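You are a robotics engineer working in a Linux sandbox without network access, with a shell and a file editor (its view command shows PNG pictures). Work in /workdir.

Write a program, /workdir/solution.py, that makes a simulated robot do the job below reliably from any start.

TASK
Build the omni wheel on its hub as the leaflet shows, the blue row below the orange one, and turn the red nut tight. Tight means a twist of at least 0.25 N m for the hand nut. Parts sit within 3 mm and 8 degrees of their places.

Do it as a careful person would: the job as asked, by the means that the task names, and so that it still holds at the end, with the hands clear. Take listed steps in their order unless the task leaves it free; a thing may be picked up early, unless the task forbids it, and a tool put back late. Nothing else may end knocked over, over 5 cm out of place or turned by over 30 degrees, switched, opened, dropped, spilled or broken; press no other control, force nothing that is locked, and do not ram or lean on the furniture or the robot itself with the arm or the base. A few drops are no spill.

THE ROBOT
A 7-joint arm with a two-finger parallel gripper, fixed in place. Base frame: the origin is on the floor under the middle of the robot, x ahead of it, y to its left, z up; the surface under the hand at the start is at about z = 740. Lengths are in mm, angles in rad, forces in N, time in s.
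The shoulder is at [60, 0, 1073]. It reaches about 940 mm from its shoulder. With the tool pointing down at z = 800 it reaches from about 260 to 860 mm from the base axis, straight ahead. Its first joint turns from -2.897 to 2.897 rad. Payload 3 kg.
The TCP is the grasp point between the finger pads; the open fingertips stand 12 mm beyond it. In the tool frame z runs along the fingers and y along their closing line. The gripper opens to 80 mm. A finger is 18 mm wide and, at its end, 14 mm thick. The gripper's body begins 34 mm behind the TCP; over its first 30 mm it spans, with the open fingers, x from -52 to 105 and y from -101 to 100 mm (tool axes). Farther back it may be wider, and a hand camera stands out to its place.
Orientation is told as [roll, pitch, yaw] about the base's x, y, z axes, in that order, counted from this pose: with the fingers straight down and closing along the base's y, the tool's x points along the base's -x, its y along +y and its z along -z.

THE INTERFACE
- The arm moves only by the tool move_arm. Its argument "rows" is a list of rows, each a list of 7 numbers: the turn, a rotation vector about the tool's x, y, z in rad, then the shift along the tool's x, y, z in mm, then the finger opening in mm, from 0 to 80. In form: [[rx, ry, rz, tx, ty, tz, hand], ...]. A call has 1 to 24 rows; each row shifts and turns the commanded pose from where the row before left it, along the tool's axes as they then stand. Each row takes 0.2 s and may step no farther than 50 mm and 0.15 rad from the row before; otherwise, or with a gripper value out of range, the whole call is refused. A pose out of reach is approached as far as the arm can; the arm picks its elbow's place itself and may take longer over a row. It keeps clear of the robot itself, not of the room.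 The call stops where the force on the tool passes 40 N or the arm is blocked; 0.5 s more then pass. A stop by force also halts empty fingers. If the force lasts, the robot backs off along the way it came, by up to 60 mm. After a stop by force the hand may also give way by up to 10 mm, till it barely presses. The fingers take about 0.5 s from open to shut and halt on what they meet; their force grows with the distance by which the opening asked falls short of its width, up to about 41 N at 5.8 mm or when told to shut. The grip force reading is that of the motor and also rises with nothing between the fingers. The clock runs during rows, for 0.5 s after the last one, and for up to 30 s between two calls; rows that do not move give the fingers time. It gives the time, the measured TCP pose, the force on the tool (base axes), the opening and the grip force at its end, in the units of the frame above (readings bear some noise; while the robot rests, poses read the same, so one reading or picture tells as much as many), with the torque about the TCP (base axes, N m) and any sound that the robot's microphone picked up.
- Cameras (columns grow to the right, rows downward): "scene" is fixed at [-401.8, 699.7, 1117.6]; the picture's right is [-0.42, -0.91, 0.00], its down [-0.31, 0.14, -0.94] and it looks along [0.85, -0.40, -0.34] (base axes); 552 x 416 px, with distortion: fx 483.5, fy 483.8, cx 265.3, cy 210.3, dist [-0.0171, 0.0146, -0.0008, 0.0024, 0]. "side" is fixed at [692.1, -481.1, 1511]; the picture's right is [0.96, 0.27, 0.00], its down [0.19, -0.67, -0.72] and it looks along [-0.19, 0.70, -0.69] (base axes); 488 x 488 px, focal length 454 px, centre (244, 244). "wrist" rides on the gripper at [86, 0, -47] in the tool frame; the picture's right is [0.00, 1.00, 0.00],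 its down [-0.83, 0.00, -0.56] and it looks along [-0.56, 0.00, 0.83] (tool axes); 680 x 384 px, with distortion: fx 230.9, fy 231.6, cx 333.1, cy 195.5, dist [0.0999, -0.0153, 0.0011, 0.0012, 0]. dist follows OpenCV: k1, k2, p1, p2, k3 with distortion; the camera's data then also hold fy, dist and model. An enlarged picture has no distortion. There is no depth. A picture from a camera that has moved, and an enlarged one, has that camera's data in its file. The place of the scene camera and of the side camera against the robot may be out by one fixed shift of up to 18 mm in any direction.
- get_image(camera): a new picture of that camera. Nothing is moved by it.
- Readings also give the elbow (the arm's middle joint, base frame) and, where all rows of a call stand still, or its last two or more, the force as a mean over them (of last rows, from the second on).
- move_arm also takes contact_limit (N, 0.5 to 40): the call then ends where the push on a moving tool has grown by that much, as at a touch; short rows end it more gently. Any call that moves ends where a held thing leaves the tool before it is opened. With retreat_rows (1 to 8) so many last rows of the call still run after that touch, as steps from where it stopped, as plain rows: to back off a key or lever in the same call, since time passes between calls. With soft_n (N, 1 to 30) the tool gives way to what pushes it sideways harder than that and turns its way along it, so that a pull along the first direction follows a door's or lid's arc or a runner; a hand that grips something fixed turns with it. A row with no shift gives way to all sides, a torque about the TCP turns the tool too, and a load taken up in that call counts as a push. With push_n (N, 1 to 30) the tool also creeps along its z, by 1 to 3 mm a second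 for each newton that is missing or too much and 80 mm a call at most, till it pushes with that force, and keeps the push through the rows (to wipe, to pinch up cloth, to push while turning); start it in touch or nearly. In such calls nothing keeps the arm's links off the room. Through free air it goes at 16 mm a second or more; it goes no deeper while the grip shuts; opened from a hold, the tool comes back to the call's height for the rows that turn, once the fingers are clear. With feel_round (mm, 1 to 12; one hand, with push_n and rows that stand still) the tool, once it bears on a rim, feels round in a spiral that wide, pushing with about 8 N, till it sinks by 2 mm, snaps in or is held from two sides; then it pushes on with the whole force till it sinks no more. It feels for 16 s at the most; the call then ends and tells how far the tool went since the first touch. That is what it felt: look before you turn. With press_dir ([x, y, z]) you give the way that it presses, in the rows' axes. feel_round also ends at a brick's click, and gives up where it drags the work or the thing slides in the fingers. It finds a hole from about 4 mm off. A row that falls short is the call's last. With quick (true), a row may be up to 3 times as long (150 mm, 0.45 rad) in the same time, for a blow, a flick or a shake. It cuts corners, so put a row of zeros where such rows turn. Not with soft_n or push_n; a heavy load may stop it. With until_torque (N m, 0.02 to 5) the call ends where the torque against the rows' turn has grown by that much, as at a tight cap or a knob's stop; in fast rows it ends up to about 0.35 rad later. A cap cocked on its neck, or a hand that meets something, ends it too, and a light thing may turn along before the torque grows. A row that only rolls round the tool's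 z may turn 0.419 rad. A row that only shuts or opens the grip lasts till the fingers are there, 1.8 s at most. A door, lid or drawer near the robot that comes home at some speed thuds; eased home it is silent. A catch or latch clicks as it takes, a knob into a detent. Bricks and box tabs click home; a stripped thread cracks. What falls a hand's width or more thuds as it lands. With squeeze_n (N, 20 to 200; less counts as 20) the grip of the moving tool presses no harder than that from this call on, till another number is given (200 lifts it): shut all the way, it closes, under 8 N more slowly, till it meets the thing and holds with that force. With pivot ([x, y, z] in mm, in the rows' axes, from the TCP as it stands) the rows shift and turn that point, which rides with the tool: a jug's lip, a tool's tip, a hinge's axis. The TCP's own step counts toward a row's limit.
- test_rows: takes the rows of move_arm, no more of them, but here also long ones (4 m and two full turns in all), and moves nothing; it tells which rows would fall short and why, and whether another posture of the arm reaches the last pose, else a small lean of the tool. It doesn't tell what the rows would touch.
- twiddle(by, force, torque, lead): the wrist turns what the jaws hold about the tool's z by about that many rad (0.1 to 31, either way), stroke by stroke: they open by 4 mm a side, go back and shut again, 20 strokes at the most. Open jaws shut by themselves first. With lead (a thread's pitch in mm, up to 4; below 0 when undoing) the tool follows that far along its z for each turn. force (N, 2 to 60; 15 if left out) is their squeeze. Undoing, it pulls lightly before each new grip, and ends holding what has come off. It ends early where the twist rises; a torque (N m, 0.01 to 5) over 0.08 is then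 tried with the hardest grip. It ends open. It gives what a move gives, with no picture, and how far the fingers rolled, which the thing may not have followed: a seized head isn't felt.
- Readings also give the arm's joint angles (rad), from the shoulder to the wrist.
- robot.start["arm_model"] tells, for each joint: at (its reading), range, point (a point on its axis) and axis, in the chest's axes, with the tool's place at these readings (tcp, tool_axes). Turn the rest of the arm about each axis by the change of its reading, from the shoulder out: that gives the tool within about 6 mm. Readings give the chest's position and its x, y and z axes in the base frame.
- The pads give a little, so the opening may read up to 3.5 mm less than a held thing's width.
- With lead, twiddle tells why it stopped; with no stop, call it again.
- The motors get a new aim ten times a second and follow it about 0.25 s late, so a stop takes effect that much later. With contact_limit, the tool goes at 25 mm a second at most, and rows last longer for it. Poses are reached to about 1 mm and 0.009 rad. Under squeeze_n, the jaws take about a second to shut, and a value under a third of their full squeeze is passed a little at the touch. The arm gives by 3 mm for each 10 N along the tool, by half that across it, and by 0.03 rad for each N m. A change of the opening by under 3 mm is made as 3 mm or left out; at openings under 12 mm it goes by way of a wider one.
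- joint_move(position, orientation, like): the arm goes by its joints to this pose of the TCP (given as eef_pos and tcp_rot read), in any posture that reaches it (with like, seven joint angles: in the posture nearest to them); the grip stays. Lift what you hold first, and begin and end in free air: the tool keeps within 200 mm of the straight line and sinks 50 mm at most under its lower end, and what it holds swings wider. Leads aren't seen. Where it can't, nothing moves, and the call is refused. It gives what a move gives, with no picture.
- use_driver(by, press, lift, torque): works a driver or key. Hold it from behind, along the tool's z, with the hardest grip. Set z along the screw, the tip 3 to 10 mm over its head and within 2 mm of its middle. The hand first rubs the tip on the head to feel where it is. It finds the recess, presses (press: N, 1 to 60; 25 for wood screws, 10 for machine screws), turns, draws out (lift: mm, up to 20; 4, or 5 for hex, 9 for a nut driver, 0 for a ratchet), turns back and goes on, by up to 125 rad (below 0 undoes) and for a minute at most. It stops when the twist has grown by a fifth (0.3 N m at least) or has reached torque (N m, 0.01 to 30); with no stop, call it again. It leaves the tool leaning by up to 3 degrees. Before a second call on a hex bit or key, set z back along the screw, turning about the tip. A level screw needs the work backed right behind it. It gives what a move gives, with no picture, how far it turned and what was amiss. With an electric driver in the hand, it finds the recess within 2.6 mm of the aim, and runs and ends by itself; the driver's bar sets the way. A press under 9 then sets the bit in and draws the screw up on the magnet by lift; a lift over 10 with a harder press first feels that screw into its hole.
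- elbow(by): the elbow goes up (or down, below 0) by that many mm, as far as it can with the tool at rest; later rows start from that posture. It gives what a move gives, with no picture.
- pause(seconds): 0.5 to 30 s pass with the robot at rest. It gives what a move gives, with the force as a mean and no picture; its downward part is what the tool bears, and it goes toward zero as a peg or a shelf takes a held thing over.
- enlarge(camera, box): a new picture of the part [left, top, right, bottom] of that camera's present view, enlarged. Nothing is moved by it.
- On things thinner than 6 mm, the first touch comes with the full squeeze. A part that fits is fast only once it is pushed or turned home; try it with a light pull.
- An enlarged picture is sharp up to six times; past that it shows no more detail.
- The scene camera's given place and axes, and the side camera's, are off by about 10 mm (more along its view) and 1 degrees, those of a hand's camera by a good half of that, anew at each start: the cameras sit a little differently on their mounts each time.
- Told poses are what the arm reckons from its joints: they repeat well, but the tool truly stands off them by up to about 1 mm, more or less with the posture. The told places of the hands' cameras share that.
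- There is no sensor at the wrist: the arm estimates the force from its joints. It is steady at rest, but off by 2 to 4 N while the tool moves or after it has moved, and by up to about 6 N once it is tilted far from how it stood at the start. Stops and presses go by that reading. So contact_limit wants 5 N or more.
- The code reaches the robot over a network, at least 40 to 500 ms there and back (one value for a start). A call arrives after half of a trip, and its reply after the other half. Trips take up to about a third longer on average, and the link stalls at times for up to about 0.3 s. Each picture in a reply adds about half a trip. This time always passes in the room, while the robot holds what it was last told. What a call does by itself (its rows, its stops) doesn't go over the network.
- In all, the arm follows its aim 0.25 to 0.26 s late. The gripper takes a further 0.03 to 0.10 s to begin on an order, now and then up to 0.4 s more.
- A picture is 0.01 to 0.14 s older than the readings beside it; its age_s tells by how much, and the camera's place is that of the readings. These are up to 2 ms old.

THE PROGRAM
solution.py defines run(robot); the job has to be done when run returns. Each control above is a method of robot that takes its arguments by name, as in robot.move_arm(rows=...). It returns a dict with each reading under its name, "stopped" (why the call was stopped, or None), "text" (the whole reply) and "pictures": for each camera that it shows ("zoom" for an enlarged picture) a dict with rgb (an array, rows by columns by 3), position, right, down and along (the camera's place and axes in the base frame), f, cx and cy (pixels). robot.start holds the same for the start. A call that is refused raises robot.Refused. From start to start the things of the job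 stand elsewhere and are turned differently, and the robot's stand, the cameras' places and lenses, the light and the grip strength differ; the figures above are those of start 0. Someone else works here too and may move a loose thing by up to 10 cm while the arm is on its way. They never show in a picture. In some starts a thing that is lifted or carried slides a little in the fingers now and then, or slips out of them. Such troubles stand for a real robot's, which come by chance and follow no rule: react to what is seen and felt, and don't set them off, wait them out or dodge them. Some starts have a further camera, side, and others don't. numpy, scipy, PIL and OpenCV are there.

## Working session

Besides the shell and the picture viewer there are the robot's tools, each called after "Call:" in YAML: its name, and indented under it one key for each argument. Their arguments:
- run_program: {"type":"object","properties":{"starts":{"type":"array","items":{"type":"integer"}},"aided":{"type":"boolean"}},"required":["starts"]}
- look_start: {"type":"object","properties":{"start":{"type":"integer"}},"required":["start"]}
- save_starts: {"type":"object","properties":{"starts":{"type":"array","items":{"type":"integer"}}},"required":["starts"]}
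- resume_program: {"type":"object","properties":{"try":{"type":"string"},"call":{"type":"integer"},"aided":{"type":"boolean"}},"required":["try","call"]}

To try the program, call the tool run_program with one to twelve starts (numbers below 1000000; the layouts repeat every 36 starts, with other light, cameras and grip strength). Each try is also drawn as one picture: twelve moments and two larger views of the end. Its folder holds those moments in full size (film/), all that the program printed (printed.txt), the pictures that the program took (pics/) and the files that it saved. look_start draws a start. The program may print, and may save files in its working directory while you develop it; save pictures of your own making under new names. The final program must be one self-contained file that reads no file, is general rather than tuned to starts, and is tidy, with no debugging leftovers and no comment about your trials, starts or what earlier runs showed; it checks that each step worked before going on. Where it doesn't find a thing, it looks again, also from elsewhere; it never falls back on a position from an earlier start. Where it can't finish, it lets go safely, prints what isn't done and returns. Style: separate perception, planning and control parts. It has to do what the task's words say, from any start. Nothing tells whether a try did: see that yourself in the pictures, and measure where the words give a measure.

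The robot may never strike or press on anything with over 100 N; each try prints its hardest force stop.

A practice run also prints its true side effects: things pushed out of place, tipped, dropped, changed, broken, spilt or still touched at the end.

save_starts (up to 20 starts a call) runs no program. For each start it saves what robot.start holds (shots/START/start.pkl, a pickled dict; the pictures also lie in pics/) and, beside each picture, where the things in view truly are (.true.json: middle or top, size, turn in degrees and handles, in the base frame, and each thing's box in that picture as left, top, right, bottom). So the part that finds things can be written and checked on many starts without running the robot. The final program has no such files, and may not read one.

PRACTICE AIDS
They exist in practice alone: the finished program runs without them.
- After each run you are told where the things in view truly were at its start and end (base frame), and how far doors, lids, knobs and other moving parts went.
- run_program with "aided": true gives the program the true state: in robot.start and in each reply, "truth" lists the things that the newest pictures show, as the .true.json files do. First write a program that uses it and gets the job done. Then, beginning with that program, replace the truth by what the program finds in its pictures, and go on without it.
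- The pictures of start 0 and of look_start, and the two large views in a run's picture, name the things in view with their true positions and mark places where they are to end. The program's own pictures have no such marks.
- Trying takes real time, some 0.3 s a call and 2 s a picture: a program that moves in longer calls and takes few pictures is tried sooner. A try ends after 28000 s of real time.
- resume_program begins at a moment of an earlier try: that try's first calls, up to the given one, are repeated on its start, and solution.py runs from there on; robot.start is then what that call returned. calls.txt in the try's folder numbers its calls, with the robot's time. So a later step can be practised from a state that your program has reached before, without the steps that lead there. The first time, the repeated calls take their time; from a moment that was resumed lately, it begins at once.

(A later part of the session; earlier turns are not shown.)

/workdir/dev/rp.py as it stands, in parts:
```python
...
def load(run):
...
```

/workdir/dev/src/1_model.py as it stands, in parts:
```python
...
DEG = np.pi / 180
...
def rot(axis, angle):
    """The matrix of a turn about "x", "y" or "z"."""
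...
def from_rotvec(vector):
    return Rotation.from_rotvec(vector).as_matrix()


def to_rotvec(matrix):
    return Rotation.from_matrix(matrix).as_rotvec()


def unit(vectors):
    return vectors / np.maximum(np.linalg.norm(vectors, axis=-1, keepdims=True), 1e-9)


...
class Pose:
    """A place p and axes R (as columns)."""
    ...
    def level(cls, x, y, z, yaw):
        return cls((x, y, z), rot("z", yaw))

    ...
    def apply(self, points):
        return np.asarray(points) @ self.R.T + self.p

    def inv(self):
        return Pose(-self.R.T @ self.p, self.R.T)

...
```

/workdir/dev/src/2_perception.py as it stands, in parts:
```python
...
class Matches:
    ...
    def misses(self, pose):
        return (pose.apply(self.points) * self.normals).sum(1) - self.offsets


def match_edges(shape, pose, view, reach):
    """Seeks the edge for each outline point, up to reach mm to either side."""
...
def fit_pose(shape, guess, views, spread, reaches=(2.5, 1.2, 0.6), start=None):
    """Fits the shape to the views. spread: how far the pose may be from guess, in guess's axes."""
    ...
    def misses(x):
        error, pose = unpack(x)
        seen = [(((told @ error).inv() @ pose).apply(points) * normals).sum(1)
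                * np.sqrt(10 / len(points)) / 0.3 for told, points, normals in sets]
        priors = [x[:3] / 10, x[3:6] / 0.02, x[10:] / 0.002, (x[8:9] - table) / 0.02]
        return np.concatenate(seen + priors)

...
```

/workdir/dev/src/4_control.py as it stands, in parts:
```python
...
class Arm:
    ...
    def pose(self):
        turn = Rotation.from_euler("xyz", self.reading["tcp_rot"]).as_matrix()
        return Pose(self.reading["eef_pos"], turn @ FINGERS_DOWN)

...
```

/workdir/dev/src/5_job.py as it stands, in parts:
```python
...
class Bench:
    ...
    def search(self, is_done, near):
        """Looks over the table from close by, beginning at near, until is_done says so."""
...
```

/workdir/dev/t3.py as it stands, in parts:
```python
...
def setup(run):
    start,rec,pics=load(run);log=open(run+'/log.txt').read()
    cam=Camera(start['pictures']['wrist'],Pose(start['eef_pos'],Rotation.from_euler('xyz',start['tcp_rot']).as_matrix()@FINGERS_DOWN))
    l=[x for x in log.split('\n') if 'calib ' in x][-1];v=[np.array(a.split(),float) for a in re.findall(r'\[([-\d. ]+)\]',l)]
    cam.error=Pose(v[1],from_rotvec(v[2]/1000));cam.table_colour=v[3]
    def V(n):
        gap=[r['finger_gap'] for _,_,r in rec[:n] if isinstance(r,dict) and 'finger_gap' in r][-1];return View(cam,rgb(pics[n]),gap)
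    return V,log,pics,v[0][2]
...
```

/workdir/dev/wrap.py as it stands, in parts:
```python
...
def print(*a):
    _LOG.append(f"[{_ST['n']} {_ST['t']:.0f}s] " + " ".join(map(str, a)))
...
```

View /workdir/dev/m.png

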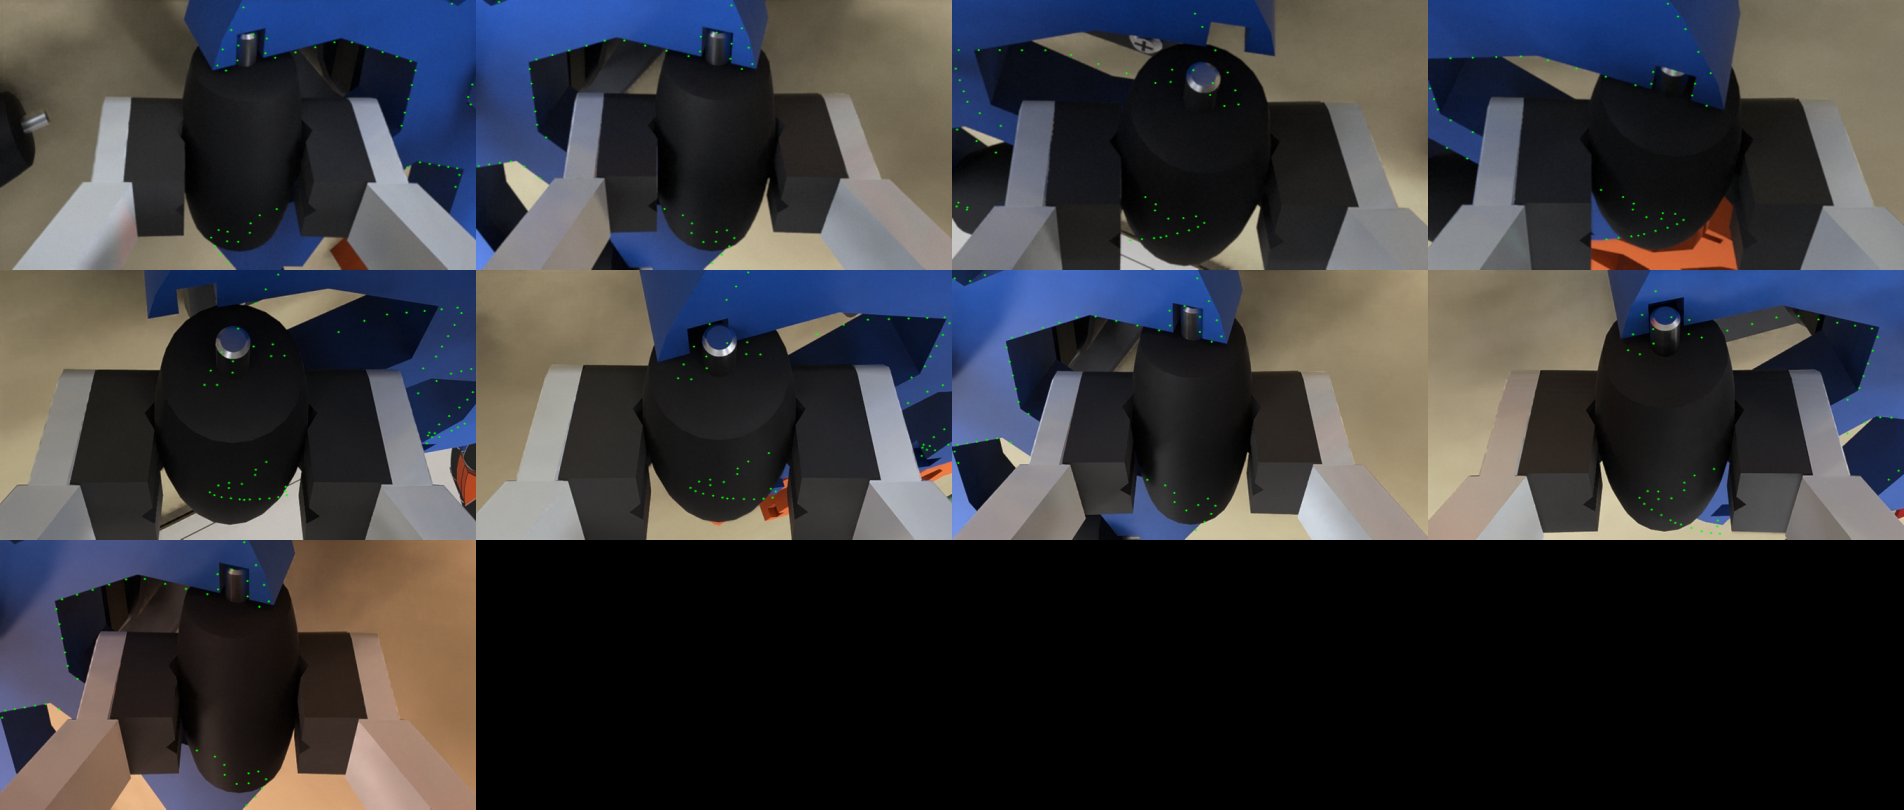

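```bash
cd /workdir && cat > dev/t14.py <<'EOF'
import sys;sys.path.insert(0,'dev');from t3 import *
np.set_printoptions(precision=2,suppress=True,linewidth=200)
for run in ['014_start0','014_start5','014_start22','014_start11','013_start2','013_start16']:
    run='runs/'+run;V,log,pics,tb=setup(run);start,rec,_=load(run)
    l=[x for x in log.split('\n') if 'calib ' in x][-1];m=re.search(r'\[(\d+) .*calib 4 (\w+) \[([-\d. ]+)\] yaw ([-\d.]+)',l)
    shape=G['_SHAPES'][m[2]];pose=Pose.level(*np.array(m[3].split(),float),float(m[4])*DEG)
    ns=[r['pictures']['zoom']['n'] for n,k,r in rec[:int(m[1])] if n=='enlarge'][:4]
    sets=[];e0=V(ns[0]).camera.error
    for n in ns:
        v=V(n);t=fit_pose(shape,pose,[v],(3,3,3,.02,.02,.05));mt=match_edges(shape,t.pose,v,.6);good=np.abs(mt.misses(t.pose))<max(.45,mt.pixel)
        pts=mt.points[good];idx=[np.argmin(np.linalg.norm(shape.points-p,axis=1)) for p in pts]
        # plane through the eye and the edge as found
        W=t.pose.apply(pts)-mt.misses(t.pose)[good][:,None]*mt.normals[good];T=shape.tangents[idx]@t.pose.R.T
        sets.append((v.told,pts,shape.outward[idx],v.frame.inv().apply(W),v.frame.inv().apply(W+T),mt.pixel))
    def solve(free):
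        def f(x):
            err=Pose(x[:3],from_rotvec(x[3:6]));P=Pose(x[6:9],rot('z',x[9])@from_rotvec([x[10],x[11],0]));s,fs,grow,px=x[12:16];o=[]
            for told,pts,out,a,b,pix in sets:
                N=unit(np.cross(a*[1,1,1+fs],b*[1,1,1+fs]))
                o.append((((told@err).inv()@P).apply(pts*[1+s,1+s,1]+(grow+px*pix)*out)*N).sum(1)*np.sqrt(10/len(pts))/.3)
            return np.concatenate(o+[x[:3]/10,x[3:6]/.02,x[10:12]/.002,(x[8:9]-tb)/.02,x[12:16]/np.where(free,[.1,.1,1,2],1e-6)])
        r=least_squares(f,np.r_[e0.p,to_rotvec(e0.R),pose.p,pose.yaw,0,0,0,0,0,0],x_scale='jac');print('  ',free,'cost',round(r.cost,2),r.x[:3],1000*r.x[3:6],'s% f%',100*r.x[12:14],'grow',r.x[14:])
    print(run,m[2],e0.p,1000*to_rotvec(e0.R),[round(s[-1],2) for s in sets])
    for fr in ([0,0,0,0],[1,0,0,0],[0,1,0,0],[1,1,0,0],[1,1,1,1]): solve(fr)
EOF
python dev/t14.py; grep -h "moved" runs/014_start{0,5,22,11}/log.txt | grep -v "moved \[ *-\?0\.[0-3] .* -\?0\.[0-3]\]" | cut -c1-100 | head -50
```

```text
runs/014_start0 blueCarrier [ 1.4 -3.4 15. ] [7.8 2.  1.4] [np.float64(0.46), np.float64(0.46), np.float64(0.38), np.float64(0.37)]
   [0, 0, 0, 0] cost 7.87 [ 1.42 -3.41 14.93] [7.75 1.92 1.3 ] s% f% [-0. -0.] grow [-0. -0.]
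   [1, 0, 0, 0] cost 4.91 [ 1.39 -3.04 15.78] [9.93 2.08 1.11] s% f% [-0.63  0.  ] grow [-0. -0.]
   [0, 1, 0, 0] cost 6.97 [ 1.44 -3.53 15.62] [6.91 1.85 1.42] s% f% [-0.   -0.48] grow [-0. -0.]
   [1, 1, 0, 0] cost 4.89 [ 1.39 -2.99 15.7 ] [10.22  2.1   1.08] s% f% [-0.67  0.09] grow [-0. -0.]
   [1, 1, 1, 1] cost 4.87 [ 1.39 -3.   15.72] [10.21  2.09  1.08] s% f% [-0.67  0.08] grow [-0.06  0.11]
runs/014_start5 blueCover [-10.3  -0.4  -4. ] [-0.2 -6.3 -2.4] [np.float64(0.49), np.float64(0.48), np.float64(0.44), np.float64(0.44)]
   [0, 0, 0, 0] cost 8.3 [-10.33  -0.34  -4.01] [-0.08 -6.31 -2.32] s% f% [-0. -0.] grow [-0. -0.]
   [1, 0, 0, 0] cost 6.45 [-10.18   0.02  -3.08] [ 2.02 -6.84 -1.95] s% f% [-0.58 -0.  ] grow [-0. -0.]
   [0, 1, 0, 0] cost 7.42 [-10.17  -0.49  -3.02] [-1.01 -7.29 -1.3 ] s% f% [-0.   -0.58] grow [-0. -0.]
   [1, 1, 0, 0] cost 6.41 [-10.15  -0.06  -2.9 ] [ 1.53 -7.05 -1.71] s% f% [-0.52 -0.16] grow [-0. -0.]
   [1, 1, 1, 1] cost 4.18 [-10.13  -0.08  -2.87] [ 1.44 -7.18 -1.65] s% f% [-0.38 -0.2 ] grow [-0.15  0.06]
runs/014_start22 blueCarrier [-0.2 -0.5  8. ] [ 6.6  7.1 -6.1] [np.float64(0.47), np.float64(0.47), np.float64(0.39), np.float64(0.39)]
   [0, 0, 0, 0] cost 9.45 [-0.16 -0.51  7.95] [ 6.58  6.95 -5.84] s% f% [-0. -0.] grow [-0. -0.]
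   [1, 0, 0, 0] cost 6.78 [-0.15 -0.16  8.82] [ 8.65  6.96 -5.96] s% f% [-0.62 -0.  ] grow [-0. -0.]
   [0, 1, 0, 0] cost 8.26 [-0.22 -0.67  8.81] [ 5.54  7.45 -6.62] s% f% [-0.   -0.56] grow [-0. -0.]
   [1, 1, 0, 0] cost 6.77 [-0.16 -0.21  8.89] [ 8.37  7.03 -6.07] s% f% [-0.58 -0.08] grow [-0. -0.]
   [1, 1, 1, 1] cost 6.74 [-0.16 -0.21  8.9 ] [ 8.37  7.03 -6.06] s% f% [-0.57 -0.09] grow [-0.04  0.07]
runs/014_start11 blueCarrier [ 0.6 -1.3 -4. ] [-2.   3.5 -1.5] [np.float64(0.47), np.float64(0.47), np.float64(0.42), np.float64(0.44)]
   [0, 0, 0, 0] cost 6.64 [ 0.62 -1.28 -3.98] [-2.12  3.46 -1.42] s% f% [-0. -0.] grow [-0. -0.]
   [1, 0, 0, 0] cost 3.81 [ 0.57 -0.84 -2.96] [ 0.37  3.73 -1.77] s% f% [-0.68 -0.  ] grow [0. 0.]
   [0, 1, 0, 0] cost 5.46 [ 0.62 -1.45 -2.97] [-3.2   3.47 -1.34] s% f% [-0.   -0.61] grow [0. 0.]
   [1, 1, 0, 0] cost 3.81 [ 0.57 -0.86 -2.92] [ 0.25  3.73 -1.75] s% f% [-0.66 -0.04] grow [0. 0.]
   [1, 1, 1, 1] cost 3.78 [ 0.57 -0.86 -2.93] [ 0.25  3.73 -1.75] s% f% [-0.67 -0.03] grow [ 0.02 -0.03]
runs/013_start2 blueCarrier [-9.7  4.4  6.7] [  0.7   4.5 -18.2] [np.float64(0.47), np.float64(0.48), np.float64(0.38), np.float64(0.37)]
   [0, 0, 0, 0] cost 26.12 [-9.76  4.4   6.71] [  0.56   4.52 -18.28] s% f% [-0. -0.] grow [-0. -0.]
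   [1, 0, 0, 0] cost 22.31 [-9.48  4.75  7.79] [  2.95   3.12 -16.73] s% f% [-0.75 -0.  ] grow [-0. -0.]
   [0, 1, 0, 0] cost 24.29 [-9.67  4.15  7.76] [ -0.94   4.   -17.9 ] s% f% [-0.  -0.7] grow [-0. -0.]
   [1, 1, 0, 0] cost 22.23 [-9.49  4.65  7.94] [  2.31   3.13 -16.79] s% f% [-0.67 -0.18] grow [-0. -0.]
   [1, 1, 1, 1] cost 22.13 [-9.48  4.65  8.  ] [  2.34   3.08 -16.75] s% f% [-0.68 -0.2 ] grow [-0.17  0.38]
runs/013_start16 blueCover [-2.3 -4.   8.4] [-6.2 -5.5 -4.9] [np.float64(0.48), np.float64(0.49), np.float64(0.41), np.float64(0.41)]
   [0, 0, 0, 0] cost 8.97 [-2.26 -4.02  8.4 ] [-6.32 -5.64 -4.69] s% f% [-0. -0.] grow [-0. -0.]
   [1, 0, 0, 0] cost 6.79 [-2.2  -3.64  9.29] [-4.15 -5.94 -4.31] s% f% [-0.6 -0. ] grow [-0. -0.]
   [0, 1, 0, 0] cost 8.22 [-2.25 -4.13  9.21] [-7.16 -5.77 -4.55] s% f% [-0.   -0.51] grow [-0. -0.]
   [1, 1, 0, 0] cost 6.79 [-2.2  -3.65  9.32] [-4.21 -5.95 -4.31] s% f% [-0.6  -0.02] grow [-0. -0.]
   [1, 1, 1, 1] cost 3.3 [-2.23 -3.68  9.34] [-4.41 -5.82 -4.48] s% f% [-0.41 -0.07] grow [-0.2  0.1]
[102 174s]   held [ 0.2  0.  15.2] moved [ 0.7  0.  -0.7] turn [-0.1  0.2  0.1] q 0.83
[105 178s]   held [ 0.2  0.  15.2] moved [-0.1 -0.  -0. ] turn [ 0.  -0.1 -0. ] q 0.78
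[126 206s]   held [1.3 0.1 5. ] moved [ 1.1  0.1 -0.2] turn [-0.   0.6 -0.1] q 0.97
[309 481s]   held [1.5 0.1 4.1] moved [ 1.9  0.1 -1. ] turn [ 0.   2.5 -0.1] q 0.75
[312 485s]   held [1.1 0.1 4.5] moved [-0.4  0.   0.4] turn [ 0.1  0.2 -0.1] q 0.73
[329 507s]   held [1.4 0.1 5.1] moved [ 1.2  0.1 -0.1] turn [-0.   0.9 -0.1] q 0.92
[332 510s]   held [1.4 0.1 5.2] moved [-0. -0.  0.] turn [ 0.   0.1 -0. ] q 0.75
[349 532s]   held [1.3 0.1 5.1] moved [ 1.2  0.1 -0.6] turn [ 0.   0.3 -0.4] q 0.92
[94 131s]   held [ 0.5  0.4 15.5] moved [-0.1  0.   0. ] turn [ 0. -0. -0.] q 0.77
[115 154s]   held [1.1 0.3 5.3] moved [ 1.2  0.3 -0.8] turn [ 0.   1.5 -0.3] q 0.77
[135 175s]   held [1.  0.3 4.8] moved [ 1.1  0.3 -0.8] turn [ 0.   1.5 -0.2] q 0.90
[155 193s]   held [0.5 0.3 4.8] moved [ 0.7  0.3 -0.5] turn [ 0.   0.4 -0. ] q 0.86
[175 213s]   held [0.5 0.3 5.4] moved [ 1.4  0.3 -0.5] turn [-0.   1.4  0. ] q 0.72
[178 215s]   held [1.2 0.2 6.6] moved [ 0.7 -0.1  1.2] turn [-0.  -0.1 -0.1] q 0.92
[195 231s]   held [1.2 0.4 4.9] moved [ 1.4  0.4 -0.7] turn [-0.1  1.5 -0.4] q 0.71
[216 251s]   held [1.7 0.3 3.7] moved [ 1.9  0.3 -1.7] turn [-0.1  2.8 -0.8] q 0.99
[95 145s]   held [ 0.3  0.3 15.3] moved [ 0.   0.1 -0. ] turn [-0.   0.   0.1] q 0.77
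[117 173s]   held [1.3 0.3 5.4] moved [ 0.9  0.3 -0.4] turn [0.  0.2 0.2] q 0.94
[120 175s]   held [1.4 0.3 5.5] moved [ 0.  -0.   0.1] turn [-0.   0.2  0. ] q 0.97
[157 216s]   held [0.9 0.3 5.8] moved [ 0.5  0.3 -0.4] turn [-0.   1.3  0.2] q 0.75
[177 241s]   held [1.4 0.4 5.2] moved [ 0.9  0.4 -0.8] turn [ 0.   0.8 -0.3] q 0.96
[198 268s]   held [0.7 0.3 5.2] moved [ 0.8  0.3 -0.4] turn [ 0.   0.7 -0.3] q 0.97
[201 273s]   held [0.8 0.3 5.2] moved [ 0.1 -0.   0. ] turn [ 0.   0.1 -0. ] q 0.97
[219 292s]   held [0.9 0.4 4.6] moved [ 0.9  0.4 -0.6] turn [ 0.   1.1 -0.3] q 1.00
[125 178s]   held [ 0.4  0.3 15.8] moved [ 0. -0. -0.] turn [0. 0. 0.] q 0.75
[146 202s]   held [0.9 0.4 5.3] moved [ 0.9  0.4 -0.6] turn [ 0.   1.1 -0.4] q 0.69
[166 224s]   held [-0.1  0.4  5.2] moved [ 0.2  0.4 -0.9] turn [-0.   0.6  0. ] q 0.86
```

```bash
cd /workdir && wc -l dev/src/*.py dev/wrap.py && cat dev/src/1_model.py
```

```text
   339 dev/src/1_model.py
   669 dev/src/2_perception.py
   409 dev/src/3_planning.py
   109 dev/src/4_control.py
   594 dev/src/5_job.py
   100 dev/wrap.py
  2220 total
"""Builds the omni wheel on its hub in the leaflet's order and turns the nut tight.

Blue carrier, six rollers, blue cover, orange carrier, six rollers, orange cover, red nut.
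The file has five parts: the models of the things, perception, planning, control, and the job.
Lengths are in mm, angles in rad, and poses in the base frame unless said otherwise.
"""
import contextlib
import copy
import functools
import heapq
import itertools
from dataclasses import dataclass, field, replace

import cv2
import numpy as np
from scipy.optimize import least_squares
from scipy.spatial import ConvexHull
from scipy.spatial.transform import Rotation

# ======================================================================================
# Models: geometry, and the shapes of the things
# ======================================================================================

UP = np.array([0.0, 0.0, 1.0])
FINGERS_DOWN = np.diag([-1.0, 1.0, -1.0])
SECTOR = np.pi / 3
DEG = np.pi / 180

TABLE_GUESS = 740.0
PLATE_RADIUS = 74.8
CORE_WIDTH = 58.8                  # across the flats between a plate's spokes
NECK_RADIUS, NECK_WIDTH = 40.5, 13.5
SLOT_RADIUS, SLOT_SINK = 65.6, 2.7  # a seated roller's axis: from the hub, below the carrier's top
ROLLER_RADIUS = 11.0
FLANGE_HEIGHT = 34.0               # over the table
HEX_LENGTH, SHAFT_LENGTH = 40.5, 63.3  # over the flange
THREAD_PITCH = 1.5
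LEAFLET_WIDTH, LEAFLET_HEIGHT = 420.0, 270.0

SHOULDER = np.array([60.0, 0.0, 1073.0])
UPPER_ARM, FOREARM, WRIST_BACK, WRIST_OFFSET = 326.6, 392.8, 207.0, 88.0


def rot(axis, angle):
    """The matrix of a turn about "x", "y" or "z"."""
    i, j = {"x": (1, 2), "y": (2, 0), "z": (0, 1)}[axis]
    matrix = np.eye(3)
    matrix[i, i] = matrix[j, j] = np.cos(angle)
    matrix[j, i], matrix[i, j] = np.sin(angle), -np.sin(angle)
    return matrix


def from_rotvec(vector):
    return Rotation.from_rotvec(vector).as_matrix()


def to_rotvec(matrix):
    return Rotation.from_matrix(matrix).as_rotvec()


def unit(vectors):
    return vectors / np.maximum(np.linalg.norm(vectors, axis=-1, keepdims=True), 1e-9)


def wrap(angle, period=2 * np.pi):
    return (angle + period / 2) % period - period / 2


def both_ways(*values):
    return sorted({sign * value for value in values for sign in (1, -1)}, key=abs)


def flat_distance(a, b):
    return float(np.hypot(a[0] - b[0], a[1] - b[1]))


class Pose:
    """A place p and axes R (as columns)."""

    def __init__(self, p=(0, 0, 0), R=None):
        self.p = np.array(p, float)
        self.R = np.eye(3) if R is None else np.array(R, float)

    @classmethod
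    def level(cls, x, y, z, yaw):
        return cls((x, y, z), rot("z", yaw))

    def __matmul__(self, other):
        return Pose(self.apply(other.p), self.R @ other.R)

    def apply(self, points):
        return np.asarray(points) @ self.R.T + self.p

    def inv(self):
        return Pose(-self.R.T @ self.p, self.R.T)

    def raised(self, height):
        return Pose(self.p + height * UP, self.R)

    def along(self, x=0.0, y=0.0, z=0.0):
        return self @ Pose((x, y, z))

    def turned(self, axis, angle):
        return Pose(self.p, self.R @ rot(axis, angle))

    @property
    def yaw(self):
        return float(np.arctan2(self.R[1, 0], self.R[0, 0]))

    @property
    def tilt(self):
        return float(np.arccos(min(1.0, abs(self.R[2, 2]))))


def regular(count, radius, phase=0.0):
    angles = phase + np.arange(count) * 2 * np.pi / count
    return np.c_[np.cos(angles), np.sin(angles)] * np.reshape(radius, (-1, 1))


def hexagon(across_flats, phase=0.0):
    """A hexagon with a flat that faces the angle phase."""
    return regular(6, across_flats / np.sqrt(3), phase + SECTOR / 2)


def rectangle(half_x, half_y, y=0.0):
    return np.array([[1, -1], [1, 1], [-1, 1], [-1, -1]]) * [half_x, half_y] + [0.0, y]


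def at_height(outline, z):
    return np.c_[outline, np.full(len(outline), z)]


def extrude(outline, bottom, top):
    return np.vstack([at_height(outline, bottom), at_height(outline, top)])


def turn_outline(outline, angle):
    return outline @ rot("z", angle)[:2, :2].T


def spoke_from_half(half):
    """Completes a spoke's outline by mirroring it about the spoke's axis, 30 degrees from x."""
    mirrored = turn_outline(np.array(half) * [1, -1], SECTOR)
    return np.vstack([half, mirrored[::-1]])


def finger_boxes(opening):
    """The fingers' tips and roots as pairs of opposite corners, in the tool's frame."""
    boxes = []
    for side in (1, -1):
        for inner, outer, half, back, front in ((0, 14, 9, -10, 12), (2, 26, 10.5, -34, -10)):
            ys = sorted(side * (opening / 2 + y) for y in (inner, outer))
            boxes.append((np.array([-half, ys[0], back]), np.array([half, ys[1], front])))
    return boxes


class Solid:
    """A convex body, as the planes that bound it."""

    def __init__(self, corners, planes=None):
        self.corners = corners
        if planes is None:
            planes = np.unique(ConvexHull(corners).equations.round(4), axis=0)
        self.planes = planes
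        self.low, self.high = corners.min(0), corners.max(0)

    def placed(self, pose):
        normals = self.planes[:, :3] @ pose.R.T
        return Solid(pose.apply(self.corners), np.c_[normals, self.planes[:, 3] - normals @ pose.p])

    def distance(self, points):
        """The least distance of the points from the body, below 0 inside; never too large."""
        return float((points @ self.planes[:, :3].T + self.planes[:, 3]).max(1).min())


class Prism:
    """A thing with a flat top and upright sides, its origin in the middle of its underside.

    rings are the top's outlines, holes running clockwise; shade names the picture channel
    in which the top is brighter than what lies beside it. rest is the origin's height over what
    the thing lies on, and least_seen the number of outline points that a good fit needs.
    """

    def __init__(self, rings, height, shade, solids, period, wall=None, spacing=4.0):
        self.rings, self.height, self.shade, self.period = rings, height, shade, period
        self.solids = [Solid(corners) for corners in solids]
        self.wall = wall or height
        self.rest, self.least_seen = 0.0, 20
        self.radius = max(np.linalg.norm(ring, axis=1).max() for ring in rings)
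        points, tangents = [], []
        for ring in rings:
            for a, b in zip(ring, np.roll(ring, -1, 0)):
                count = max(1, int(round(np.linalg.norm(b - a) / spacing)))
                points += [a + (b - a) * (i + 0.5) / count for i in range(count)]
                tangents += [unit(b - a)] * count
        self.points = at_height(np.array(points), height)
        self.tangents = at_height(np.array(tangents), 0.0)
        self.outward = np.cross(self.tangents, UP)
        self.cloud = np.vstack([self.points, self.points * [1, 1, 0]])

    def contour(self, eye):
        """Edge points, tangents, outward normals, and how wide the side below each shows."""
        facing = (unit(eye - self.points) * self.outward).sum(1)
        return self.points, self.tangents, self.outward, self.wall * np.maximum(facing, 0)


class Barrel:
    """A roller, its origin in its middle and its axle along x."""

    shade, period, rest, height, radius = "dark", np.pi, ROLLER_RADIUS, 0.0, 25.0
    least_seen = 60

    def __init__(self):
        stations = np.linspace(-18, 18, 15)
        radii = ROLLER_RADIUS - 2.2 * (stations / 18) ** 2
        self.skin = self._revolve(stations, radii, 60)
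        self.rings = [np.vstack([np.c_[stations, -radii], np.c_[stations, radii][::-1]])]
        body = self._revolve(stations[::7], radii[::7] + [1.3, 0.5, 1.3], 8)
        axle = self._revolve([-25, 25], [2, 2], 4)
        self.solids = [Solid(body), Solid(axle)]
        self.cloud = np.vstack([self._revolve(stations, radii, 12), axle])

    @staticmethod
    def _revolve(stations, radii, count):
        return np.vstack([np.c_[np.full(count, s), regular(count, r)]
                          for s, r in zip(stations, radii)])

    def contour(self, eye, count=90):
        """The outline as it is seen from eye; see Prism.contour."""
        sight = unit(-eye)
        right = unit(np.cross(sight, [0.1, 0.99, 0.1] if abs(sight[1]) < 0.8 else UP))
        rays = self.skin - eye
        flat = np.c_[rays @ right, rays @ np.cross(sight, right)] / (rays @ sight)[:, None]
        order = cv2.convexHull((flat * 1000).astype(np.float32), returnPoints=False).ravel()
        order = np.r_[order, order[0]]
        run = np.r_[0, np.cumsum(np.linalg.norm(np.diff(flat[order], axis=0), axis=1))]
        marks = (np.arange(count) + 0.5) * run[-1] / count
        piece = np.searchsorted(run, marks) - 1
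        a, b = self.skin[order[piece]], self.skin[order[piece + 1]]
        points = a + (b - a) * ((marks - run[piece]) / np.diff(run)[piece])[:, None]
        outward = unit(np.cross(b - a, points - eye))
        outward *= np.sign((outward * points).sum(1, keepdims=True))
        return points, unit(b - a), outward, np.zeros(count)


class HeldBarrel(Barrel):
    """A roller in the fingers, where the bright end of its pin shows against the barrel."""

    def contour(self, eye, count=90):
        ring = np.c_[np.zeros(24), regular(24, 1.0)]
        pin = 2.0 * ring + [24.8 * np.sign(eye[0]), 0, 0], np.cross(ring, [1, 0, 0]), -ring, np.zeros(24)
        return tuple(np.concatenate(pair) for pair in zip(super().contour(eye, count), pin))


def plate(colour, slotted):
    """A carrier or cover. Its x axis runs through a gap; hole_phase is where its hole has a flat."""
    side = [(29.4, 9.25), (47.8, 20.0)]
    slot = [(63.1, 20.0), (63.1, 26.0), (68.1, 26.0), (68.1, 20.0)]
    rim = [(72.0, 20.0), (70.4, 26.0), (64.85, 37.3)]
    spoke = spoke_from_half(side + slot * slotted + rim)
    height, hole_phase = (13.6 if slotted else 8.6), (0.0 if colour == "blue" else SECTOR / 2)
    pieces = [hexagon(CORE_WIDTH)] + [turn_outline(spoke_from_half(half), k * SECTOR)
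                                      for half in (side, side[1:] + rim) for k in range(6)]
    rings = [np.vstack([turn_outline(spoke, k * SECTOR) for k in range(6)]),
             hexagon(24.5, hole_phase)[::-1]]
    shape = Prism(rings, height, colour, [extrude(p, 0, height) for p in pieces], SECTOR)
    shape.hole_phase = hole_phase
    return shape


ROLLER, HELD_ROLLER = Barrel(), HeldBarrel()
CARRIER = {colour: plate(colour, True) for colour in ("blue", "orange")}
COVER = {colour: plate(colour, False) for colour in ("blue", "orange")}
NUT = Prism([regular(48, 20.6 + 0.7 * np.cos(np.arange(48) * np.pi / 2)), regular(32, 10.3)[::-1]],
            16.0, "red", [extrude(regular(12, 21.4), 0, 16)], np.pi / 6)
HUB = Prism([hexagon(44.5)], 0.0, "bright",
            [extrude(hexagon(24.2), 0, HEX_LENGTH + 5), extrude(regular(10, 10.3), 0, SHAFT_LENGTH),
             extrude(regular(12, 33.0), -FLANGE_HEIGHT, 0)], SECTOR, wall=0.1, spacing=2.0)
HUB_BASE = Prism([rectangle(44.5, 59.5)], 6.0, "dark", [extrude(rectangle(45, 60), 0, 6.5)], np.pi)
RAIL_PLACES, RACK_FLOOR = (-90, -45, -22.5, 22.5, 45, 90), 4.0
RAILS = [rectangle(96, 2, y) for y in RAIL_PLACES]
RACK = Prism(RAILS, 21.5, "bright", [extrude(rail, 0, 21.5) for rail in RAILS]
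             + [extrude(rectangle(96, 96), 0, RACK_FLOOR)], np.pi, wall=17.0, spacing=8.0)


@dataclass(eq=False)
class Thing:
    """Something that was seen: its shape, its pose and how well the two fit the picture."""
    shape: object
    pose: Pose
    quality: float = 0.0
    view: object = None

    def solids(self):
        return [solid.placed(self.pose) for solid in self.shape.solids]

    def cloud(self):
        return self.pose.apply(self.shape.cloud)

    def become(self, other):
        vars(self).update(vars(other))

    def is_under(self, point):
        """Whether the point lies over the box that bounds the thing."""
        return bool((np.abs(self.pose.inv().apply(point)) < self.shape.cloud.max(0))[:2].all())

    @property
    def range(self):
        """From how far it was seen."""
        return float(np.linalg.norm(self.pose.p - self.view.eye)) if self.view else 0.0


def best_of(things):
    return max(things, key=lambda thing: thing.quality, default=None)


def solids_of(things):
    return [solid for thing in things if thing is not None for solid in thing.solids()]


@dataclass
class Scene:
    """All that is known of the bench."""
    table: float = TABLE_GUESS
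    leaflet: Solid = None
    rack: Thing = None
    base: Thing = None
    hub: Thing = None
    loose: list = field(default_factory=list)
    mounted: list = field(default_factory=list)
    landmarks: list = field(default_factory=list)   # points known to lie on the table
    taken: list = field(default_factory=list)       # spots where something unseen was felt

    def floor(self, point):
        """The height of the table, or of the rack or the hub's base on it, under the point."""
        for fixture, height in ((self.rack, RACK_FLOOR), (self.base, HUB_BASE.height)):
            if fixture is not None and fixture.is_under(point):
                return self.table + height
        return self.table
```

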